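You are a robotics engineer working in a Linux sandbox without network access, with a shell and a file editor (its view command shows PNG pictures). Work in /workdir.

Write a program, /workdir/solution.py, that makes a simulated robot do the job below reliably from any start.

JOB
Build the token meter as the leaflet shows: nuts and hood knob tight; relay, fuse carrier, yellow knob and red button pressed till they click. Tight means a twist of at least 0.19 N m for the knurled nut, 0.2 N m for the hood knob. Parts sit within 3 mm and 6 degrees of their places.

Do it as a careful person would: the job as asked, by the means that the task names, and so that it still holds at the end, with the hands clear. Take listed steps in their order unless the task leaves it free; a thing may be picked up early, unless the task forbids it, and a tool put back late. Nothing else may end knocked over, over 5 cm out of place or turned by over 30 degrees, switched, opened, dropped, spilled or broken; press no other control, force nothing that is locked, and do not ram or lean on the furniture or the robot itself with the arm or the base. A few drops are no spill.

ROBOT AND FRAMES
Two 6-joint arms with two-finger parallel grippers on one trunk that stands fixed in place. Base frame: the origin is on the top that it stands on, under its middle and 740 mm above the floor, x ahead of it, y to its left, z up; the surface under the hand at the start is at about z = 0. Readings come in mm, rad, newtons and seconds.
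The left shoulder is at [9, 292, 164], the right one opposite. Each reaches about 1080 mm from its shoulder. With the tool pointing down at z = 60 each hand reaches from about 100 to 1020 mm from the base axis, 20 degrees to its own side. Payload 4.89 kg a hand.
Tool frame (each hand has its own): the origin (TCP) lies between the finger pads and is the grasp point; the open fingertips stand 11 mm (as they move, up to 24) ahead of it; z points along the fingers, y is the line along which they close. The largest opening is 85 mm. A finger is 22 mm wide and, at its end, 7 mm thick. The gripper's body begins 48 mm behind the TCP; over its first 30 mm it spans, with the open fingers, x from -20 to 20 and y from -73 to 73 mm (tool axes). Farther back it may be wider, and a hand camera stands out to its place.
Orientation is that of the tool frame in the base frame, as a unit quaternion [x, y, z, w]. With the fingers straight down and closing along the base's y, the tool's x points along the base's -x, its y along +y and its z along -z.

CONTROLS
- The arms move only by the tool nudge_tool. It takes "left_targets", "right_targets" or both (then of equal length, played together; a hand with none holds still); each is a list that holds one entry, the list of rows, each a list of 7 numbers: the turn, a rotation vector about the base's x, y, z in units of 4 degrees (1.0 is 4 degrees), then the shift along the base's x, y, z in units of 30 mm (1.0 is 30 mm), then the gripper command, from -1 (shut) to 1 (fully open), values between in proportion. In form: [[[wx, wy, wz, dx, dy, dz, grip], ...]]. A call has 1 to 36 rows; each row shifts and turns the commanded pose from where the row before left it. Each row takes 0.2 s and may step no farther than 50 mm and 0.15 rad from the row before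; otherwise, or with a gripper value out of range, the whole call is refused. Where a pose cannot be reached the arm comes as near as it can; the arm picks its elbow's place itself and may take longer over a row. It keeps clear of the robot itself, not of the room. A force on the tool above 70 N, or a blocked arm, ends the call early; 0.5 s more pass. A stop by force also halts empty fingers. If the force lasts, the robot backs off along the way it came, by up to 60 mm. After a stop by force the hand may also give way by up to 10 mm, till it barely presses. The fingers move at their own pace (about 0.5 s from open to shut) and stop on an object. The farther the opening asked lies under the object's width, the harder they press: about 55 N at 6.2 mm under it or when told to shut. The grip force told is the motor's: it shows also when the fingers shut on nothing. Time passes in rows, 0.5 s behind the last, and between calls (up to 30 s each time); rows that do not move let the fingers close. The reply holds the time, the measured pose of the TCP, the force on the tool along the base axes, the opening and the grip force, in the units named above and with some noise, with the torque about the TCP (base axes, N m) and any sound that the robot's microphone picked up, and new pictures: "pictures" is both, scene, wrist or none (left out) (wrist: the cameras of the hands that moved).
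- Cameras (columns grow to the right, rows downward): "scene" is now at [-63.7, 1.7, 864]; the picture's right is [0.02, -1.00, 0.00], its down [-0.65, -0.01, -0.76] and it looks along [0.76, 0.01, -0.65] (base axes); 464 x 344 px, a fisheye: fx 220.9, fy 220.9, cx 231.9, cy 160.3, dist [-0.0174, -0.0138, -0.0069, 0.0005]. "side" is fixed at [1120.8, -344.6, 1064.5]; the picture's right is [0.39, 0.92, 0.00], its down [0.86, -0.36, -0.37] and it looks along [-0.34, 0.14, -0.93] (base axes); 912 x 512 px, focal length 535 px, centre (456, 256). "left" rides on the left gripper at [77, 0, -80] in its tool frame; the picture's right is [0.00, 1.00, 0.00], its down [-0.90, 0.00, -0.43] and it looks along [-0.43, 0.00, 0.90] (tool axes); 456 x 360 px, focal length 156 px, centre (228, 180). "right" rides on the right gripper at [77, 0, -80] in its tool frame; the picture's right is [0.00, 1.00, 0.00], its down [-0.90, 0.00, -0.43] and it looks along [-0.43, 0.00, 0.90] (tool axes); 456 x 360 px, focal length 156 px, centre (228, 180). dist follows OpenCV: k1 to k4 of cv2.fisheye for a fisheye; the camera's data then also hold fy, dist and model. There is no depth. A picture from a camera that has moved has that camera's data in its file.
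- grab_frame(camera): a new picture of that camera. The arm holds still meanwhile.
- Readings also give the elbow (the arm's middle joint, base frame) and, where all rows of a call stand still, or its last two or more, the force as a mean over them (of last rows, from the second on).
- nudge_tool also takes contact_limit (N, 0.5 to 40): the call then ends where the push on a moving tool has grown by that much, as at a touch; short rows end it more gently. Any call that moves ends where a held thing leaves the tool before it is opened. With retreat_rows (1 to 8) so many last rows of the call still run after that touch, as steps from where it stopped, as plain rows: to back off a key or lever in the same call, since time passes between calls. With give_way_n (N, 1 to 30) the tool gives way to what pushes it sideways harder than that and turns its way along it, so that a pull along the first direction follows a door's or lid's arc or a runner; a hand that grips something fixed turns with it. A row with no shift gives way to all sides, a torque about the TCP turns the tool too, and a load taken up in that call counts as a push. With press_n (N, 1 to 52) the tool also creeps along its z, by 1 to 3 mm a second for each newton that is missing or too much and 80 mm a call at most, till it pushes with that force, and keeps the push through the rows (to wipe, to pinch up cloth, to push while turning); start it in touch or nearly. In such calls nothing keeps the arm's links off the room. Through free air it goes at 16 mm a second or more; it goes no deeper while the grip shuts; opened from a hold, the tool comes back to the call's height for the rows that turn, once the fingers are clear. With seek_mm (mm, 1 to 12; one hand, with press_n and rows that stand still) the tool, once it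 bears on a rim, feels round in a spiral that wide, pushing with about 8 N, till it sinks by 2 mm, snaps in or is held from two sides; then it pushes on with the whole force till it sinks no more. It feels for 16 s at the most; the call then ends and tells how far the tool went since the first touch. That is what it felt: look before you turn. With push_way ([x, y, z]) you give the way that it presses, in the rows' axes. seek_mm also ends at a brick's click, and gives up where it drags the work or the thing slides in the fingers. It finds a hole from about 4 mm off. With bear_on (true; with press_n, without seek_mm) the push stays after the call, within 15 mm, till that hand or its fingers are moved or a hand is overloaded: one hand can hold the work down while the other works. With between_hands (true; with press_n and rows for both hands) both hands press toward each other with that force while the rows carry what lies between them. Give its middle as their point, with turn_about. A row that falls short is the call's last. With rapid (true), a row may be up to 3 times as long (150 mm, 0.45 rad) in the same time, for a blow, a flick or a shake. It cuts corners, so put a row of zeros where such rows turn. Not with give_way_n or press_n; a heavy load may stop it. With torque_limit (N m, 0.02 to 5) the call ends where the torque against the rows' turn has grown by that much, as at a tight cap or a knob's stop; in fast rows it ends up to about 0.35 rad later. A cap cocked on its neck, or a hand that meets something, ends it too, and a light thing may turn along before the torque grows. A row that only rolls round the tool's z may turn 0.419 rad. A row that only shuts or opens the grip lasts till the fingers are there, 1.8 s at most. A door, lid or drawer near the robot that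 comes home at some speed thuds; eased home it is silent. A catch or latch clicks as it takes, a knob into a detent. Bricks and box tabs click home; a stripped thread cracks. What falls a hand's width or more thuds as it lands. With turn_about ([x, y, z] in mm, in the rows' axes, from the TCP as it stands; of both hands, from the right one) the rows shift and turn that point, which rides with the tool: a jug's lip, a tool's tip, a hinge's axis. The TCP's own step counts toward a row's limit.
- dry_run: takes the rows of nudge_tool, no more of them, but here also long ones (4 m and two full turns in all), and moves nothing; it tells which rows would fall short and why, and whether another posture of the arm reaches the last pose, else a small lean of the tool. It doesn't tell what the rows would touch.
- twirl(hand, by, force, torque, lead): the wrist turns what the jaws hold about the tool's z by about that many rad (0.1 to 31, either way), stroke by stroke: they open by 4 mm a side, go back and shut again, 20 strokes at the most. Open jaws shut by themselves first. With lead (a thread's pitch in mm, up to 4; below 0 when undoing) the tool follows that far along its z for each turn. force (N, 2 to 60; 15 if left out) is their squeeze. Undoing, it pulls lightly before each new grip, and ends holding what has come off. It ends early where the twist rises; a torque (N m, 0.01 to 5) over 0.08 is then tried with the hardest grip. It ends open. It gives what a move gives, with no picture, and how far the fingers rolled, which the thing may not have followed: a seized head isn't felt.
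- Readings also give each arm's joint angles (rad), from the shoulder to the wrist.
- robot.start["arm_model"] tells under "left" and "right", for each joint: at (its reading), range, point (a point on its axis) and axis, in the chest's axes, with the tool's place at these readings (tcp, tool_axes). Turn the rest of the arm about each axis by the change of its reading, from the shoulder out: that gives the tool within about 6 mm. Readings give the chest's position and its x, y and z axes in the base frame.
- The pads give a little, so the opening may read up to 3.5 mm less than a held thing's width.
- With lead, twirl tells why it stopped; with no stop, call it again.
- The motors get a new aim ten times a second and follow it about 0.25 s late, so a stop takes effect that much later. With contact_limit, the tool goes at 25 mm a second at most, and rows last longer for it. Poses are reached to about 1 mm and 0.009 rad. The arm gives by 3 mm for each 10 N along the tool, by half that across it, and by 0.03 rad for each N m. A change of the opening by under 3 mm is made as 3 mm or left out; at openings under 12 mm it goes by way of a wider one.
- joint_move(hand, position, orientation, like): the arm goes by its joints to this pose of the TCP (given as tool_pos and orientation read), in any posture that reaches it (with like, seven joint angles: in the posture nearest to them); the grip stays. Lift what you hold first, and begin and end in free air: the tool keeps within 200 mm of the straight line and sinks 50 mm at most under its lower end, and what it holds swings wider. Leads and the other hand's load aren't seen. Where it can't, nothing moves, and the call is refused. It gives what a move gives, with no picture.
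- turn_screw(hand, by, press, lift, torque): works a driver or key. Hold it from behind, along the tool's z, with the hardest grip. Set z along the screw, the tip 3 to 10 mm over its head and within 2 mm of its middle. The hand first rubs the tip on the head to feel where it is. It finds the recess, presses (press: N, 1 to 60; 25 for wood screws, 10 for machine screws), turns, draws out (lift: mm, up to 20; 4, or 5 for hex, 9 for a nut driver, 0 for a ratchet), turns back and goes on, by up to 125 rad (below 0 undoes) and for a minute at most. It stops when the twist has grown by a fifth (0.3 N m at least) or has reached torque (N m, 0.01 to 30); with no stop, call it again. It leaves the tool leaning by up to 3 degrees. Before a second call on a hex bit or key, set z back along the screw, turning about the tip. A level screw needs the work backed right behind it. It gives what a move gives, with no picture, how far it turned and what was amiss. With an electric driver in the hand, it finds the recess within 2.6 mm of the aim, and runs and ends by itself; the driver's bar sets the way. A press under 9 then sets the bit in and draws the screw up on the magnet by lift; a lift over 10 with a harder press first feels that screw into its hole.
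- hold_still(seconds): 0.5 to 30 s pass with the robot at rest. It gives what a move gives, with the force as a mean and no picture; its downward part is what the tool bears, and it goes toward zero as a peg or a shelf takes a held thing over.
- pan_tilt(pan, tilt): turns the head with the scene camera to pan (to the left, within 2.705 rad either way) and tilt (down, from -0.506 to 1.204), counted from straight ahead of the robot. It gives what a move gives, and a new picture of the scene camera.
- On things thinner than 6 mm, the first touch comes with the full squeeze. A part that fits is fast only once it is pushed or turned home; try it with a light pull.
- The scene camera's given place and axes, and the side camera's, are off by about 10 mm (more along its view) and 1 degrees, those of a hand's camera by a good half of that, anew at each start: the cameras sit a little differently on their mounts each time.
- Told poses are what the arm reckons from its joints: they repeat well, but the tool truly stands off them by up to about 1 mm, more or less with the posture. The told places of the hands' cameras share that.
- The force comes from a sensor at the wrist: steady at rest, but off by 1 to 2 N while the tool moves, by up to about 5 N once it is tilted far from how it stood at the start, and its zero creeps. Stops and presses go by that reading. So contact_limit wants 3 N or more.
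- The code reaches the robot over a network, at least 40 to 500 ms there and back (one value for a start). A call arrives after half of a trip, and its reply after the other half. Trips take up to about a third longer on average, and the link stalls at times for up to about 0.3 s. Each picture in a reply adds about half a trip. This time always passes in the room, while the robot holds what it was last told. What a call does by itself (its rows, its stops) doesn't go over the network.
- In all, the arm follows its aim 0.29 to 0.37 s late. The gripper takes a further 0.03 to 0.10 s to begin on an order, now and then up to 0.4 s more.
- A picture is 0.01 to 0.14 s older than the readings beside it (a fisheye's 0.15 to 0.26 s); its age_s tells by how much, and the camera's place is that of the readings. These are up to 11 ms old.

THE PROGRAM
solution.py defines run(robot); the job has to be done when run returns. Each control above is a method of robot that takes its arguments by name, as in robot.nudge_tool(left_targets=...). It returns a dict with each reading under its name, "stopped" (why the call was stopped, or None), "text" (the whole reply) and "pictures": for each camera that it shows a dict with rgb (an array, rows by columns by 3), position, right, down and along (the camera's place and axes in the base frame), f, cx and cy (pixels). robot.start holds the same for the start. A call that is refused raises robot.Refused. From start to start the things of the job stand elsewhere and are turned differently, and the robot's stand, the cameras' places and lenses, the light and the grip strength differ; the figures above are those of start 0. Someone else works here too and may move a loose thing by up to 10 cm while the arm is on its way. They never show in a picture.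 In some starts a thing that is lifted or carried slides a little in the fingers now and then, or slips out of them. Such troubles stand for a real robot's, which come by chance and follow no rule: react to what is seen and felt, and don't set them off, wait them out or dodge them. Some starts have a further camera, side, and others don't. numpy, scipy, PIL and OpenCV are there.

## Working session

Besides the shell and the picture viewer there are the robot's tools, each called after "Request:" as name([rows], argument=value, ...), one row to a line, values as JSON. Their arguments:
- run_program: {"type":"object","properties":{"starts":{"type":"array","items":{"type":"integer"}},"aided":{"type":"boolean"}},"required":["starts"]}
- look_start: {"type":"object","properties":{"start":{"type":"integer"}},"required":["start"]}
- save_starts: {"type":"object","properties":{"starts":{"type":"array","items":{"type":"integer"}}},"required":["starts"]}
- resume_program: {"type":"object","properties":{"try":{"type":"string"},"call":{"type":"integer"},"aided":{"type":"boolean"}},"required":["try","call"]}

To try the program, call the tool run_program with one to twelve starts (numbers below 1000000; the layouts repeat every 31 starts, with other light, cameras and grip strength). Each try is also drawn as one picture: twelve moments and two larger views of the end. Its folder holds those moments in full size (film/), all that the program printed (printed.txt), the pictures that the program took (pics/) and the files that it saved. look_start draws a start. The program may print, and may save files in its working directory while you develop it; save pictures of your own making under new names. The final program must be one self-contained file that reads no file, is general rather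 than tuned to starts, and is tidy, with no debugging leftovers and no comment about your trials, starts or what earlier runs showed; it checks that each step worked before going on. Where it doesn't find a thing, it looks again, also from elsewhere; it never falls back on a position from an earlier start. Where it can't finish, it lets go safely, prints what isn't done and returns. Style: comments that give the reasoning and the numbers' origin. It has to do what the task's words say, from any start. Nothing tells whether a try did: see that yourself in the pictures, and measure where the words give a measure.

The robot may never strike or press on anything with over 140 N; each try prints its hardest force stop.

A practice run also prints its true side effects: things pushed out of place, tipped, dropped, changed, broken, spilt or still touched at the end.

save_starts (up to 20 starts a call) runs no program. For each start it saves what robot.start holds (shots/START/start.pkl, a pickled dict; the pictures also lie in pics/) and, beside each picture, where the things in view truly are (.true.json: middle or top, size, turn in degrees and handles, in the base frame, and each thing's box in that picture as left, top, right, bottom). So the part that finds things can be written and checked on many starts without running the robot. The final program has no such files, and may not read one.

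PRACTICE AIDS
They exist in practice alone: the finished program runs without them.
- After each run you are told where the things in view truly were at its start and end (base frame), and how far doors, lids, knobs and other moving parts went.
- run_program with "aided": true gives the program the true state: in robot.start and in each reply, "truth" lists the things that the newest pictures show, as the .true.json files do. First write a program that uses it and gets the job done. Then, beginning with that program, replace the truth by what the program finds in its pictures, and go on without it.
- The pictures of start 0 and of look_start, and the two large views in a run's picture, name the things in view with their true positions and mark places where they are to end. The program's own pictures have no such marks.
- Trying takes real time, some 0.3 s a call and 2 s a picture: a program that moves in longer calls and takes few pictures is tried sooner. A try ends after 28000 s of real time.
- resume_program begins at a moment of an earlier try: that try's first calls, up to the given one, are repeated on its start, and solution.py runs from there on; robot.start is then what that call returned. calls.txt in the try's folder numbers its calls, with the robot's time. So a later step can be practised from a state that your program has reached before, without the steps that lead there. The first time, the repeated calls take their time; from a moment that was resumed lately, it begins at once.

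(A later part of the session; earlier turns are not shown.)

```bash
cd /workdir; ls; ls dev; wc -l src/*; cat src/m1_geometry.py src/m2_parts.py
```

```text
build.py
dev
pics
runs
shots
solution.py
src
src_ctx3
src_ctx4
src_ctx5
src_ctx6
start0
summ.py
aided.py
ba.py
base.py
bv.py
bv2.py
c1.py
c2.py
cache_0.pkl
cache_1.pkl
cache_10.pkl
cache_11.pkl
cache_2.pkl
cache_3.pkl
cache_4.pkl
cache_5.pkl
cache_6.pkl
cache_7.pkl
cache_8.pkl
cache_9.pkl
cam.py
col.py
col2.py
colours.pkl
crops.py
d1.py
d2.py
d3.py
d4.py
dimfit.py
e1.py
e2.py
e3.py
e4.py
e5.py
e6.py
e7.py
e8.py
ed.py
f_fing.py
f_parts.py
f_plate.py
f_plate2.py
hooks.py
hooks2.py
id1.py
kin.py
l1.py
l2.py
lg.sh
lib.py
mkstate.py
mkworld.py
mont.py
opt.py
pa.py
plate_d.pkl
plate_d2.pkl
plates.pkl
plates.py
r1.py
s16.py
slips.py
st.py
state.py
surv.py
sv.py
t1.py
t2.py
t3.py
t4.py
truth.py
v1.py
vis0.py
vw.py
world.txt
x1.py
x2.py
  100 src/m1_geometry.py
  229 src/m2_parts.py
  166 src/m3_edges.py
  188 src/m4_planning.py
  250 src/m5_grasps.py
  128 src/m6_hand.py
  205 src/m6a_colour.py
  224 src/m7_bench.py
  508 src/m8_job.py
 1998 total
"""Builds the token meter in the leaflet's order, guided by the hand cameras and the wrist forces.

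Lengths are in mm, angles in degrees, forces in N. A pose is a 4 x 4 matrix.
"""
import contextlib
import dataclasses
import functools
import itertools
import math
import re

import cv2
import numpy as np
from scipy.spatial.transform import Rotation


class Trouble(Exception):
    """A step did not work out. The message says what was seen or felt."""


class Slipped(Trouble):
    """The part fell out of the fingers."""


# ---------------------------------------------------------------- geometry

def pose(position=(0, 0, 0), axes=np.eye(3)):
    T = np.eye(4)
    T[:3, :3], T[:3, 3] = axes, position
    return T


def turn(axis, angle):
    return pose(axes=Rotation.from_euler(axis, angle, degrees=True).as_matrix())


def shift(x=0.0, y=0.0, z=0.0):
    return pose((x, y, z))


def flat(x, y, yaw=0.0, z=0.0):
    return shift(x, y, z) @ turn('z', yaw)


def nudged(T, step):
    """T shifted along its own axes by step[:3] and turned about them by step[3:]."""
    return T @ pose(step[:3], Rotation.from_rotvec(np.radians(step[3:])).as_matrix())


def change(A, B):
    """The step by which A is nudged to B."""
    T = inv(A) @ B
    return np.r_[T[:3, 3], Rotation.from_matrix(T[:3, :3]).as_rotvec(degrees=True)]


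def inv(T):
    return np.linalg.inv(T)


def apply(T, points):
    return np.asarray(points, float) @ T[:3, :3].T + T[:3, 3]


def unit(v):
    return v / np.maximum(np.linalg.norm(v, axis=-1, keepdims=True), 1e-9)


def yaw_of(T):
    return math.degrees(math.atan2(T[1, 0], T[0, 0]))


def apart(A, B):
    """Distance and angle between two poses."""
    return (np.linalg.norm(A[:3, 3] - B[:3, 3]),
            math.degrees(Rotation.from_matrix(A[:3, :3].T @ B[:3, :3]).magnitude()))


def box(x, y, size_x, size_y, z0, z1):
    """An upright box, as its lowest and its highest corner."""
    return (x - size_x / 2, y - size_y / 2, z0, x + size_x / 2, y + size_y / 2, z1)


def loop(x, y, size_x, size_y, z):
    """The four sides of a level rectangle."""
    corners = [(x + i * size_x / 2, y + j * size_y / 2, z)
               for i, j in ((-1, -1), (1, -1), (1, 1), (-1, 1))]
    return [(corners[k - 1], corners[k]) for k in range(4)]


def box_lines(b):
    outline = ((b[0] + b[3]) / 2, (b[1] + b[4]) / 2, b[3] - b[0], b[4] - b[1])
    low, high = loop(*outline, b[2]), loop(*outline, b[5])
    return low + high + [(a[0], c[0]) for a, c in zip(low, high)]


def walls(x, y, size_x, size_y, thick, z0, z1):
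    """The four boxes that make an open frame."""
    dx, dy = (size_x - thick) / 2, (size_y - thick) / 2
    return ([box(x + s * dx, y, thick, size_y, z0, z1) for s in (-1, 1)]
            + [box(x, y + s * dy, size_x, thick, z0, z1) for s in (-1, 1)])


# ---------------------------------------------------------------- the parts

class Shape:
    """What a camera can see of a thing.

    boxes and upright rods (x, y, radius, z0, z1) are solids with sharp edges; fill are boxes that
    only hide; lines and level rings (x, y, radius, z) are further edges.
    """

    def __init__(self, boxes=(), rods=(), lines=(), rings=(), fill=()):
        self.boxes = np.array([*boxes, *fill], float).reshape(-1, 6)
        self.rods = np.array(rods, float).reshape(-1, 5)
        self.lines = np.array([*(line for b in boxes for line in box_lines(b)), *lines], float)
        self.rings = [*rings, *((x, y, r, z) for x, y, r, *ends in rods for z in ends)]

    def edges(self, eye, spacing):
        """Points along the edges as seen from eye, and the edges' directions there."""
        lines = list(self.lines)
        for x, y, r, *ends in self.rods:
            d = eye[:2] - (x, y)
            if np.hypot(*d) > 1.2 * r:
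                for s in (-1, 1):
                    a = math.atan2(d[1], d[0]) + s * math.acos(r / np.hypot(*d))
                    lines.append(np.array([(x + r * math.cos(a), y + r * math.sin(a), z)
                                           for z in ends]))
        points, tangents = [], []
        for a, b in lines:
            count = round(np.linalg.norm(b - a) / spacing)
            points.append(np.linspace(a, b, count + 2)[1:-1])
            tangents.append(np.tile(unit(b - a), (count, 1)))
        for x, y, r, z in self.rings:
            a = np.linspace(0, 2 * np.pi, max(8, round(2 * np.pi * r / spacing)), endpoint=False)
            points.append(np.c_[x + r * np.cos(a), y + r * np.sin(a), 0 * a + z])
            tangents.append(np.c_[-np.sin(a), np.cos(a), 0 * a])
        return np.vstack(points), np.vstack(tangents)

    def depths(self, eye, rays, grow=0.0):
        """After how many of its lengths each ray meets each solid, grown by that much."""
        rays = np.where(np.abs(rays) < 1e-9, 1e-9, rays)[:, None]
        a, b = (self.boxes[:, :3] - grow - eye) / rays, (self.boxes[:, 3:] + grow - eye) / rays
        centres = self.rods[:, :2] - eye[:2]
        level = (rays[..., :2] ** 2).sum(-1)
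        middle = (rays[..., :2] * centres).sum(-1) / level
        miss = ((centres ** 2).sum(-1) - (self.rods[:, 2] + grow) ** 2) / level
        half = np.sqrt(np.maximum(middle ** 2 - miss, 0))
        c, d = ((self.rods[:, k] + s * grow - eye[2]) / rays[..., 2] for k, s in ((3, -1), (4, 1)))
        enter = np.c_[np.minimum(a, b).max(-1), np.maximum(middle - half, np.minimum(c, d))]
        leave = np.c_[np.maximum(a, b).min(-1), np.minimum(middle + half, np.maximum(c, d))]
        return np.where(np.maximum(enter, 0) < leave, enter, np.inf)

    def hides(self, eye, points, grow=-0.15):
        """Whether the solids stand between the eye and each point."""
        return (self.depths(eye, points - eye, grow) < 1).any(-1)


@dataclasses.dataclass(frozen=True)
class Grip:
    """Fingers that close along an axis of the part, with their tips so high above its foot."""
    axis: str
    width: float
    tips: float
    x: float = 0.0
    y: float = 0.0


@dataclasses.dataclass(eq=False)
class Kind:
    """A kind of part. Its frame lies in the middle of its foot, as it stands in the meter."""
    name: str
    paints: tuple           # that of the shape's first solid, and that of the others
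    size: tuple
    shape: Shape
    grips: tuple = ()       # the first one leaves room for the fingers inside the meter
    turns: tuple = (0, 180)  # yaws at which it is the same
    bulk: list = None       # boxes to keep clear of

    def __post_init__(self):
        self.bulk = self.bulk or [box(0, 0, *self.size[:2], 0, self.size[2])]

    def coats(self):
        """Each paint with boxes round the solids that wear it."""
        rods = [box(x, y, 2 * r, 2 * r, *ends) for x, y, r, *ends in self.shape.rods]
        solids = [*self.shape.boxes, *rods]
        return zip(self.paints, (solids[:1], solids[1:]))


def block(name, paint, size, tips):
    """A plug-in block with a lead-in bevel round its foot."""
    x, y, z = size
    lines = loop(0, 0, x - 2.4, y - 2.4, 0)
    return Kind(name, (paint, paint), size, Shape([box(0, 0, x, y, 1.2, z)], lines=lines),
                (Grip('x', x, tips), Grip('y', y, tips)))


def knob(name, paint, width, tips=5, holes=((0, 0, 3.4, 0),)):
    """A round part, 18 mm high, with a hole for its shaft underneath."""
    shape = Shape(rods=[(0, 0, width / 2, 0, 18)], rings=holes)
    return Kind(name, (paint, paint), (width, width, 18), shape, (Grip('y', width, tips),), ROUND)


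ROUND = tuple(range(0, 360, 15))
STUDS = ((15, 30), (95, 46))
SHAFT, POST, ROD = (-88, 0), (-25, 0), (100, -3)
RIMS = ((-90, -42, 40.4, 34.4), (-45, -42, 24.2, 30.2), (-8, -42, 16.2, 28.2))
STANDOFFS = ((-104, 56), (-36, 56), (-104, 24), (-36, 24))
PEGS = [box(i * 115.3, j * 70.2, 5.6, 5.6, 8, 19.6) for i in (-1, 1) for j in (-1, 1)]

PLATE = Kind('back plate', ('grey', 'grey'), (248, 158, 8), Shape(
    [box(0, 0, 248, 158, 0, 8), *PEGS],
    [(*at, 4.15, 8, 16) for at in STANDOFFS] + [(*at, 1.8, 16, 22.5) for at in STANDOFFS[:3]]
    + [(*at, 3, 8, 48) for at in STUDS]
    + [(*SHAFT, 6.6, 8, 16), (*SHAFT, 3, 16, 84), (*POST, 3.7, 8, 64), (*POST, 3, 64, 82),
       (*ROD, 6.2, 8, 14), (*ROD, 3, 14, 84)],
    [line for x, y, a, b in RIMS
     for line in box_lines(box(x, y, a, b, 8, 16)) + loop(x, y, a - 3, b - 3, 16)],
    fill=[wall for rim in RIMS for wall in walls(*rim, 1.5, 8, 16)]),
    turns=(0,),
    bulk=[box(0, 0, 248, 158, 0, 8), *PEGS, *(box(*rim, 0, 16) for rim in RIMS),
          *(box(*at, 8, 8, 0, 22) for at in STANDOFFS), *(box(*at, 8, 8, 0, 50) for at in STUDS),
          *(box(*at, 8, 8, 0, 86) for at in (SHAFT, POST, ROD))])

TRANSFORMER = Kind('transformer', ('black', 'yellow'), (36, 30, 32), Shape(
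    [box(0, 0, 36, 30, 0, 26)], lines=loop(0, 0, 18, 29.5, 32),
    fill=[box(0, 0, 18, 29.5, 26, 31.5)]), (Grip('x', 36, 11), Grip('y', 30, 14)))
BOARD = Kind('timer board', ('green', 'black'), (80, 44, 26), Shape(
    [box(0, 0, 80, 44, 0, 2), box(0, 0, 41, 21, 2, 26), box(-31.3, 0, 9, 14, 2, 4)],
    [(31, -5, 2.5, 2, 11), (31, -13, 2.5, 2, 11)],
    rings=[(x + 70, y - 40, 2.8, 2) for x, y in STANDOFFS[:3]]),
    (Grip('x', 42, 13), Grip('y', 21, 10)), (0,),
    [box(0, 0, 80, 44, 0, 3), box(0, 0, 42, 21, 0, 26), box(31, -9, 5, 13, 0, 11)])
RELAY = block('relay', 'blue', (20, 26, 32), 19)
FUSE = block('fuse carrier', 'red', (12, 24, 30), 16)
BLOCKS = (RELAY, FUSE)
TRACK = Kind('token track', ('white', 'white'), (100, 42, 24), Shape(
    [box(0, 0, 60, 42, 0, 12), box(-40, 0, 20, 42, 0, 24), box(40, 0, 20, 42, 0, 24)],
    [(-18, -12, 2, 12, 19), (4, -12, 2, 12, 19)],
    rings=[(-40, -8, 3.5, 24), (40, 8, 3.5, 24), (12, 9, 7.5, 12)]),
    (Grip('y', 42, 2), Grip('x', 20, 14, 40), Grip('x', 20, 14, -40)), (0,),
    [box(0, 0, 100, 42, 0, 12), box(-40, 0, 20, 42, 0, 24), box(40, 0, 20, 42, 0, 24)])
MAGNET = knob('magnet', 'black', 14, 8.5, ())
RAIL = Kind('gauge rail', ('brass', 'brass'), (36, 12, 11), Shape(
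    [box(0, 0, 36, 12, 0, 11)], rings=[(x, 0, 2.4, z) for x in (-11, 11) for z in (0, 11)]),
    (Grip('y', 12, 2), Grip('x', 36, 2)))
COVER = Kind('track cover', ('orange', 'orange'), (100, 42, 18), Shape(
    [box(0, 0, 28, 12, 4, 18)], lines=loop(0, 0, 100, 42, 4),
    rings=[(-40, -8, 3.5, 4), (40, 8, 3.5, 4)]),
    (Grip('y', 12, 6), Grip('x', 28, 6)),
    bulk=[box(0, 0, 100, 42, 0, 4), box(0, 0, 28, 12, 0, 18)])
NUT = Kind('knurled nut', ('black', 'brass'), (24.8, 24.8, 15), Shape(
    rods=[(0, 0, 3.4, -0.1, 15.1), (0, 0, 12.2, 6, 15), (0, 0, 7, 0, 6)]),
    (Grip('y', 24.8, 7),), ROUND, [box(0, 0, 24.8, 24.8, 6, 15), box(0, 0, 14, 14, 0, 6)])
CUP = Kind('cash cup', ('green', 'green'), (80, 44, 40), Shape(
    lines=box_lines(box(0, 0, 80, 44, 0, 40)) + loop(0, 0, 76, 40, 40),
    fill=[box(0, 0, 80, 44, 0, 2), *walls(0, 0, 80, 44, 2, 0, 40)]),
    (Grip('y', 44, 15), Grip('y', 44, 26), Grip('x', 80, 24)))
HOOD = Kind('hood', ('beige', 'grey'), (244, 154, 81), Shape(
    [box(0, 0, 244, 154, 0, 61), box(36, 0, 28, 54, 61, 81)],
    lines=loop(-70, 40, 50, 28, 61) + loop(36, 0, 4.8, 29.5, 81),
    rings=[(*at, 4.5, 61) for at in (SHAFT, POST, ROD)]),
    (Grip('x', 30, 63, 36),), (0,), [box(0, 0, 244, 154, 0, 61), box(36, 0, 30, 56, 0, 81)])
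HOOD_KNOB = knob('hood knob', 'black', 26.6)
BUTTON = knob('red button', 'red', 18)
MINUTES_KNOB = knob('yellow knob', 'yellow', 24.4)
KNOBS = (HOOD_KNOB, BUTTON, MINUTES_KNOB)

# The leaflet is an A3 board that leans back by 30 degrees from the front edge of a flat foot.
LEAFLET_BOARD = shift(97, 0, 7) @ turn('y', -30)
LEAFLET = Kind('leaflet', ('grey', 'grey'), (198, 420, 265), Shape(
    [box(0, 0, 198, 420, 0, 5)],
    lines=[apply(LEAFLET_BOARD @ turn('y', -90), side) for side in loop(148.5, 0, 297, 420, 0)],
    fill=[box(91 - 0.577 * z, 0, 12, 412, z - 16, z) for z in range(18, 265, 20)]),
    turns=(0,), bulk=[box(0, 0, 198, 420, 0, 6), box(-25, 0, 120, 256, 0, 90)])

# A charger with four tall handsets stands before the trunk. The boxes are 100 mm wider than it
# is, since the robot does not always stand at the same place along the table.
FURNITURE = [box(140, -15, 200, 360, 0, 125), box(192, -15, 40, 324, 0, 242),
             box(185, 42, 50, 210, 0, 292)]


@dataclasses.dataclass(eq=False)
class Thing:
    kind: Kind
    pose: np.ndarray
    fitted: bool = False
    lost: bool = False   # it may lie any way up, somewhere near that pose

    def solids(self, spare=0):
        board = [(shift(z=spare) @ self.pose @ LEAFLET_BOARD, [box(-1, 0, 6, 424, 0, 298)])]
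        return [(self.pose, self.kind.bulk), *(board if self.kind is LEAFLET else [])]

    def middle(self):
        return apply(self.pose, (0, 0, self.kind.size[2] / 2))


@dataclasses.dataclass
class Step:
    """A part and its place in the frame of its base.

    The part is clear of its seat when it is entry above that place. Lowered gently, it has found
    the seat if it comes nearer than engaged; on the seat's rim it stops at least 2 mm higher.
    """
    kind: Kind
    place: np.ndarray
    entry: float
    engaged: float = 2.5
    finish: str = 'set'
    base: Kind = PLATE


# The leaflet's order. The magnet goes before the rail, which would leave the fingers no room.
STEPS = [
    Step(TRANSFORMER, shift(-90, -42, 8), 8),
    Step(BOARD, shift(-70, 40, 16), 8),
    Step(RELAY, shift(-45, -42, 8), 9, 10.5, 'click'),
    Step(FUSE, shift(-8, -42, 8), 9, 10.5, 'click'),
    Step(TRACK, shift(55, 38, 8), 41),
    Step(MAGNET, shift(12, 9, 5), 7, base=TRACK),
    Step(RAIL, shift(-7, -12, 12), 8, base=TRACK),
    Step(COVER, shift(55, 38, 32), 17),
    Step(NUT, shift(*STUDS[0], 36), 12, 8, 'screw'),
    Step(NUT, shift(*STUDS[1], 36), 12, 8, 'screw'),
    Step(CUP, shift(62, -42, 8), 5, 2),
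    Step(HOOD, shift(0, 0, 8), 20),
    Step(HOOD_KNOB, shift(*POST, 69), 13, 7.6, 'screw'),
    Step(BUTTON, shift(*ROD, 71), 13, 9.5, 'click'),
    Step(MINUTES_KNOB, shift(*SHAFT, 71), 13, 9.5, 'click'),
]
```

```bash
cd /workdir; cat src/m3_edges.py src/m4_planning.py
```

```text
# ---------------------------------------------------------------- fitting edges in pictures

def sample(image, pixels):
    """The colours at any array of picture positions, interpolated."""
    count = pixels.size // 2
    grid = np.resize((pixels - 0.5).astype(np.float32), (count // 1024 + 1, 1024, 2))
    found = cv2.remap(image, grid, None, cv2.INTER_LINEAR, borderMode=cv2.BORDER_REPLICATE)
    return found.reshape(-1, 3)[:count].reshape(*pixels.shape[:-1], 3)


def trust_in(slopes):
    """From 0 to 1, how surely these are edges. The grain gives about 5 grey levels a pixel."""
    return np.clip((slopes - 5) / 20, 0, 1)


def edge_offsets(image, pixels, normals, reach):
    """How far along each normal the best edge lies, and how much it is to be trusted."""
    steps = np.arange(-reach - 1.0, reach + 1.01, 0.5)
    line = pixels[:, None] + steps[:, None] * normals[:, None]
    along = (normals[:, ::-1] * (1, -1))[:, None]
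    profile = sum(sample(image, line + k * along) for k in (-1, 0, 1)) / 3
    slope = np.linalg.norm(profile[:, 2:] - profile[:, :-2], axis=-1)
    low, middle, high = slope[:, :-2], slope[:, 1:-1], slope[:, 2:]
    at = steps[2:-2]
    peaks = np.where((middle >= low) & (middle > high), middle, 0)
    best = np.arange(len(pixels)), (peaks * np.exp(-(at / reach) ** 2)).argmax(1)
    low, middle, high = low[best], middle[best], high[best]
    vertex = np.clip(0.25 * (high - low) / np.maximum(2 * middle - low - high, 1e-3), -0.5, 0.5)
    return at[best[1]] + vertex, trust_in(peaks[best])


def hand_shape(gap):
    """The fingers, their slanting links and the palm, as they stand in the camera's way."""
    g, t = gap / 2, fingertip(gap)
    links = [box(0, s * y, 39, 17, z - 8, z + 8)
             for s in (-1, 1) for y, z in np.linspace((13, -78), (g + 8, t - 45), 5)]
    outer = [box(0, s * (g + 36), 27, 44, -100, t - 52) for s in (-1, 1)]
    return Shape(fill=finger_boxes(gap) + links + outer + [box(0, 0, 60, 76, -90, -66)])


def pad_edges(gap):
    """The sharp edges of the two pads that face the camera."""
    g, t = gap / 2 + 0.13, fingertip(gap) + 0.65
    return Shape(lines=[line for s in (-1, 1) for a, b in [(s * g, s * (g + 6.7))] for line in (
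        ((11, a, t - 37.5), (11, a, t - 3)), ((11, b, t - 37.5), (11, b, t - 3)),
        ((11, a, t - 37.5), (11, b, t - 37.5)), ((11, a, t - 3), (11, b, t - 3)),
        ((-11, a, t - 37.5), (-11, a, t - 3)), ((-8, a, t), (8, a, t)))])


class View:
    """The newest picture of a hand's camera."""

    def __init__(self, hand):
        picture = hand.reply['pictures'][hand.side]
        self.rgb = picture['rgb'].astype(np.float32)
        self.focal, self.centre = picture['f'], np.array([picture['cx'], picture['cy']])
        axes = np.array([picture[name] for name in ('right', 'down', 'along')]).T
        self.told = pose(picture['position'], Rotation.from_matrix(axes).as_matrix())
        self.hand, self.tool, self.gap = hand, hand.tool, hand.gap
        self.fingers = hand_shape(self.gap)

    def colours(self):
        return Colours(self.rgb, silhouette(self, self.tool, self.fingers.boxes))

    def sharpness(self):
        slopes = np.dstack([cv2.Sobel(self.rgb, -1, *way) / 8 for way in ((1, 0), (0, 1))])
        return trust_in(np.linalg.norm(slopes, axis=-1))

    @property
    def camera(self):
        return self.told @ self.hand.mount

    def project(self, points):
        camera = self.camera
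        local = (points - camera[:3, 3]) @ camera[:3, :3]
        return self.focal * local[..., :2] / np.maximum(local[..., 2:], 1) + self.centre

    def shows(self, points, screens):
        """Whether each point lies in the picture and behind none of the (pose, shape) screens."""
        shown = (np.abs(self.project(points) - self.centre) < self.centre - 4).all(-1)
        for T, shape in screens:
            back = inv(T)
            shown[shown] = ~shape.hides(apply(back, self.camera[:3, 3]),
                                        apply(back, points[shown]), 0.8)
        return shown

    def edge_points(self, shape, T, screens):
        """The visible edge points of a shape in the pose T, their pixels and their normals."""
        eye = apply(inv(T), self.camera[:3, 3])
        points, tangents = shape.edges(eye, 2 * np.linalg.norm(eye) / self.focal)
        shown = ~shape.hides(eye, points) & self.shows(apply(T, points), screens)
        points, tangents = points[shown], tangents[shown]
        pixels = self.project(apply(T, points))
        along = unit(self.project(apply(T, points + 0.1 * tangents)) - pixels)
        return points, pixels, along[:, ::-1] * (1, -1)

    def stray_edges(self, shape, T, screens):
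        """The length of the edges that cross the shape's plain faces, and that of its own."""
        own = self.edge_points(shape, T, ())[1].astype(int)
        if len(own) < 3:
            return np.zeros(2)
        plain = np.ones(self.rgb.shape[:2], np.uint8)
        plain[own[:, 1], own[:, 0]] = 0
        plain = (cv2.distanceTransform(plain, cv2.DIST_L2, 3) > 2.5) & covered(own, plain.shape)
        pixels, camera = np.argwhere(plain)[:, ::-1] + 0.5, inv(T) @ self.camera
        rays = np.c_[(pixels - self.centre) / self.focal, np.ones(len(pixels))] @ camera[:3, :3].T
        depths = shape.depths(camera[:3, 3], rays).min(1, keepdims=True)
        hit = np.isfinite(depths[:, 0])
        shown = self.shows(apply(T, camera[:3, 3] + rays[hit] * depths[hit]), screens)
        # An edge is some 3 pixels wide, and the shape's own points lie 2 pixels apart.
        return np.array([self.sharpness[plain][hit][shown].sum() / 3, 2 * len(own)])


def align(sights, spread, reaches):
    """Finds the numbers with which the edges of shapes fall on the edges in pictures.

    sights(numbers) lists (view, shape, pose, screens). The numbers start at 0 and are expected
    within spread. Each round looks for edges within its reach, in pixels. Returns the numbers
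    and the share of the visible edges that was found.
    """
    numbers, prior = np.zeros(len(spread)), 0.25 / np.square(spread)
    for reach in reaches:
        varied = [sights(numbers + step) for step in 0.01 * np.eye(len(numbers))]
        slopes, found = [], []
        for k, (view, shape, T, screens) in enumerate(sights(numbers)):
            points, pixels, normals = view.edge_points(shape, T, screens)
            if len(points):
                moved = np.array([view.project(apply(other[k][2], points)) for other in varied])
                slopes.append(((moved - pixels) * normals).sum(-1).T / 0.01)
                found.append(edge_offsets(view.rgb, pixels, normals, reach))
        if not slopes:
            return numbers, 0.0
        slopes, (offsets, trust), step = np.vstack(slopes), np.hstack(found), 0 * numbers
        for _ in range(6):
            weights = trust / (1 + ((offsets - slopes @ step) / (0.25 * reach)) ** 2)
            step = np.linalg.solve(slopes.T @ (slopes * weights[:, None]) + np.diag(prior),
                                   slopes.T @ (weights * offsets) - prior * numbers)
        numbers = numbers + step
    # A handful of points proves little, so ten are counted as missed.
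    return numbers, np.sum(trust * (np.abs(offsets - slopes @ step) < 0.7)) / (len(trust) + 10)


def has_slid(before, after, shape, held):
    """Whether a part has moved in the fingers between two pictures of that hand's camera.

    The pads let it move only in their own plane, which shifts it up or down the picture.
    """
    fingers = [(before.tool, before.fingers)]
    _, pixels, normals = before.edge_points(shape, before.tool @ held, fingers)
    if not len(pixels):
        return False
    offsets, trust = edge_offsets(before.rgb, pixels, normals, 3)
    pixels, weights = pixels + offsets[:, None] * normals, trust * normals[:, 1] ** 2
    shifts, matches = np.arange(-12, 13), []
    for rows in shifts:
        offsets, trust = edge_offsets(after.rgb, pixels + (0, rows), normals, 1.5)
        matches.append(np.sum(weights * trust * (np.abs(offsets) < 0.7)))
    still = np.abs(shifts) < 2
    note('slide', weights.sum(), np.array(matches).round().astype(int))  #D
    # Other light and another background alone leave half of the edges or more where they were.
    stayed = np.array(matches)[still].max()
    return stayed < 0.4 * weights.sum() or max(matches) > 1.3 * stayed + 2


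# ---------------------------------------------------------------- reach and clearance

DOWN = turn('y', 180)   # fingers straight down, camera on the robot's side
CLEAR = 3.0             # least room between the hand and a thing that it is not to touch


def fingertip(gap):
    """How far the tips stand ahead of the TCP: they swing on links, 11 mm open, 24 mm shut."""
    return math.sqrt(57.5 ** 2 - (gap / 2 - 5.5) ** 2) - 33


def finger_boxes(gap):
    """The pad with its narrower end, its backing and the link behind it, in the tool frame."""
    g, t = gap / 2, fingertip(gap)
    return [b for s in (-1, 1) for b in (box(0, s * (g + 3.5), 22, 7, t - 38, t - 3),
                                         box(0, s * (g + 3.5), 16, 7, t - 3, t),
                                         box(0, s * (g + 10.5), 16, 7, t - 38, t - 7),
                                         box(0, s * (g + 16), 27, 32, t - 58, t - 38))]


# The gripper's body, its neck and the camera, each with some 3 mm to spare.
HAND_BOXES = [box(0, 0, 44, 150, -100, -47), box(0, 0, 120, 90, -160, -77),
              box(70, 0, 66, 48, -121, -79)]


def arm_posture(side, tools):
    """Solves the arm for a stack of tool poses.

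    Returns its links as (start, end, radius), the wrist's roll and the slack to its nearest limit.
    The lengths and side offsets are those of robot.start['arm_model'].
    """
    inward = 1.0 if side == 'right' else -1.0
    base = np.array([60.0, -420.0 * inward, 164.0])
    x, z, tcp = tools[:, :3, 0], tools[:, :3, 2], tools[:, :3, 3]
    wrist = tcp - 242 * z
    d = wrist - base
    radius = np.hypot(d[:, 0], d[:, 1])
    swing = np.arctan2(d[:, 1], d[:, 0]) - inward * np.arcsin(134 / np.maximum(radius, 134))
    ahead = np.c_[np.cos(swing), np.sin(swing), 0 * swing]
    across = np.c_[-np.sin(swing), np.cos(swing), 0 * swing]
    axis = unit(np.cross(z, across))
    knuckle = wrist - 100 * axis
    out, up = ((knuckle - base) * ahead).sum(1), knuckle[:, 2] - base[2]
    span = np.hypot(out, up)
    bend = np.arccos(np.clip((span ** 2 + 425 ** 2 - 392 ** 2) / (2 * 425 * span), -1, 1))
    rise = (np.arctan2(up, out) + bend)[:, None]
    elbow = base + 425 * (np.cos(rise) * ahead + np.sin(rise) * (0, 0, 1))
    roll = np.degrees(np.arctan2(-(x * np.cross(z, axis)).sum(1), -(x * axis).sum(1)))
    # Near full stretch (817) the elbow drops fast, and the wrist rolls 175 degrees at most.
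    slack = np.minimum(np.minimum(span - 250, 812 - span), 2 * (172 - np.abs(roll)))
    n = inward * across
    links = [(base + 138 * n, elbow + 138 * n, 56), (elbow + 10 * n, elbow + 150 * n, 76),
             (0.25 * base + 0.75 * elbow + 138 * n, elbow + 138 * n, 78),
             (elbow + 7 * n, knuckle - 127 * n, 44), (knuckle - 135 * n, knuckle, 50),
             (knuckle - 15 * axis, wrist, 50), (wrist - 15 * z, tcp - 140 * z, 48)]
    return links, roll, slack


class Solids:
    """Boxes in any pose, gathered from (pose, boxes) pairs."""

    def __init__(self, groups):
        boxes = [(T, np.array(b, float)) for T, group in groups for b in group]
        self.centres = np.array([apply(T, (b[:3] + b[3:]) / 2) for T, b in boxes])
        self.axes = np.array([T[:3, :3] for T, _ in boxes])
        self.halves = np.array([(b[3:] - b[:3]) / 2 for _, b in boxes])

    def lowest(self, frames):
        """The lowest height of these boxes as they ride on each of the frames."""
        up = frames[:, 2, :3]
        hang = (np.abs(up @ self.axes) * self.halves[:, None]).sum(-1)
        return (self.centres @ up.T - hang).min(0) + frames[:, 2, 3]

    def distance_to_points(self, points):
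        local = (points.reshape(-1, 3) - self.centres[:, None]) @ self.axes
        outside = np.maximum(np.abs(local) - self.halves[:, None], 0)
        return np.sqrt((outside ** 2).sum(-1).min(0)).reshape(points.shape[:-1])

    def distance_to_solids(self, others, frames):
        """A lower bound on the distance to the others, as they ride on each of the frames."""
        least = np.full(len(frames), np.inf)
        for centre, axes, half in zip(others.centres, others.axes, others.halves):
            at, axes = frames[:, :3, :3] @ centre + frames[:, :3, 3], frames[:, :3, :3] @ axes
            d = self.centres - at[:, None]
            mixed = np.abs(axes.transpose(0, 2, 1)[:, None] @ self.axes)
            there = np.abs(d @ axes) - half - np.einsum('nbij,bj->nbi', mixed, self.halves)
            here = np.abs(np.einsum('nbi,bij->nbj', d, self.axes)) - self.halves - half @ mixed
            gaps = [(np.maximum(side, 0) ** 2).sum(-1) for side in (there, here)]
            least = np.minimum(least, np.sqrt(np.maximum(*gaps).min(1)))
        return least


def clearance(side, tools, gap, room, load=(), grasping=False):
    """Room left round the arm, the hand and its load at each tool pose; below 0 out of reach.

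    Only for grasping may the fingertips come down to the mat or have something between them.
    """
    tools = np.reshape(tools, (-1, 4, 4))
    links, _, least = arm_posture(side, tools)
    reaches = least > 0
    if reaches.any():
        between = [] if grasping else [box(0, 0, 16, gap, -47, fingertip(gap) - 3)]
        hand = Solids([(np.eye(4), finger_boxes(gap) + between + HAND_BOXES), *load])
        free = np.minimum(room.distance_to_solids(hand, tools[reaches]),
                          hand.lowest(tools[reaches]) + 20 * grasping)
        for start, end, radius in links:
            count = 16 if np.linalg.norm(end[0] - start[0]) > 200 else 4
            points = np.linspace(start[reaches], end[reaches], count)
            distance = np.minimum(room.distance_to_points(points), points[..., 2] + 20)
            free = np.minimum(free, distance.min(0) - radius)
        least[reaches] = np.minimum(least[reaches], free)
    return least


def to_chart(side, tool):
    """A tool pose as position, lean and yaw, with the yaw counted on through the wrist's range.

    A straight line in these six numbers never winds the wrist past its stop.
    """
    z = tool[:3, 2]
    lean = unit(np.array([z[1], -z[0], 0.0])) * math.acos(np.clip(-z[2], -1, 1))
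    yaw = yaw_of(pose(axes=Rotation.from_rotvec(-lean).as_matrix()) @ tool @ DOWN)
    rough = -arm_posture(side, tool[None])[1][0]
    return np.r_[tool[:3, 3], np.degrees(lean[:2]), rough + (yaw - rough + 180) % 360 - 180]


def from_chart(points):
    lean = Rotation.from_rotvec(np.radians(np.c_[points[:, 3:5], np.zeros(len(points))]))
    tools = np.tile(np.eye(4), (len(points), 1, 1))
    tools[:, :3, :3] = (lean * Rotation.from_euler('z', points[:, 5:], degrees=True)).as_matrix()
    tools[:, :3, 3] = points[:, :3]
    return tools @ DOWN


def steps_between(a, b, stride, twist):
    """Even steps from a to b on the chart, without a itself."""
    count = max(np.linalg.norm((b - a)[:3]) / stride, np.linalg.norm((b - a)[3:]) / twist, 1)
    return np.linspace(a, b, math.ceil(count) + 1)[1:]


def route(side, start, goal, gap, room, load=()):
    """Corners on the chart of a free way from start to goal, or None.

    The wanted room grows with the distance from either end, so the hand leaves and arrives
    closely but travels well above everything.
    """
    a, b = to_chart(side, start), to_chart(side, goal)
    at_ends = np.minimum(clearance(side, [start, goal], gap, room, load) - 1, CLEAR)
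    # How far the fingers or their load hang below the TCP.
    ends = np.array([start, goal])
    hang = max(ends[:, 2, 3] - Solids([(np.eye(4), finger_boxes(gap)), *load]).lowest(ends))

    def is_free(corners, wanted):
        for p, q in zip(corners, corners[1:]):
            points = steps_between(p, q, 12, 4)
            way = [np.linalg.norm(points - end, axis=1) for end in (a, b)]
            need = np.minimum(np.minimum(*(c + 0.12 * w for c, w in zip(at_ends, way))), wanted)
            if (clearance(side, from_chart(points), gap, room, load) < need).any():
                return False
        return True

    def raised(p, z):
        return np.r_[p[:2], max(p[2], z), p[3:]]

    def drawn_in(p, z):
        return raised(p, z) - (0.4 * max(z - p[2], 0), 0, 0, 0, 0, 0)

    def candidates():
        if np.linalg.norm((a - b)[:2]) < 60 or min(a[2], b[2]) > hang + 110:
            yield [a, b]
        # A load is carried as low as the things allow, so that it cannot fall far.
        for z in hang + np.array((50, 80, 110, 150, 200, 270) if load else (110, 150, 200, 270)):
            yield [a, raised(a, z), raised(b, z), b]
            yield [a, drawn_in(a, z), drawn_in(b, z), b]
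        random = np.random.default_rng(0)
        for _ in range(150):
            p, q = (end + random.normal((0, 0, 50, 0, 0, 0), (25, 25, 30, 6, 6, 10))
                    for end in (a, b))
            middle = random.normal(raised((a + b) / 2, 220), (60, 60, 50, 10, 10, 25))
            yield [a, p, middle, q, b]

    for wanted in (20, 2 * CLEAR, 0.2):
        for corners in candidates():
            if is_free(corners, wanted):
                return corners
    return None
```

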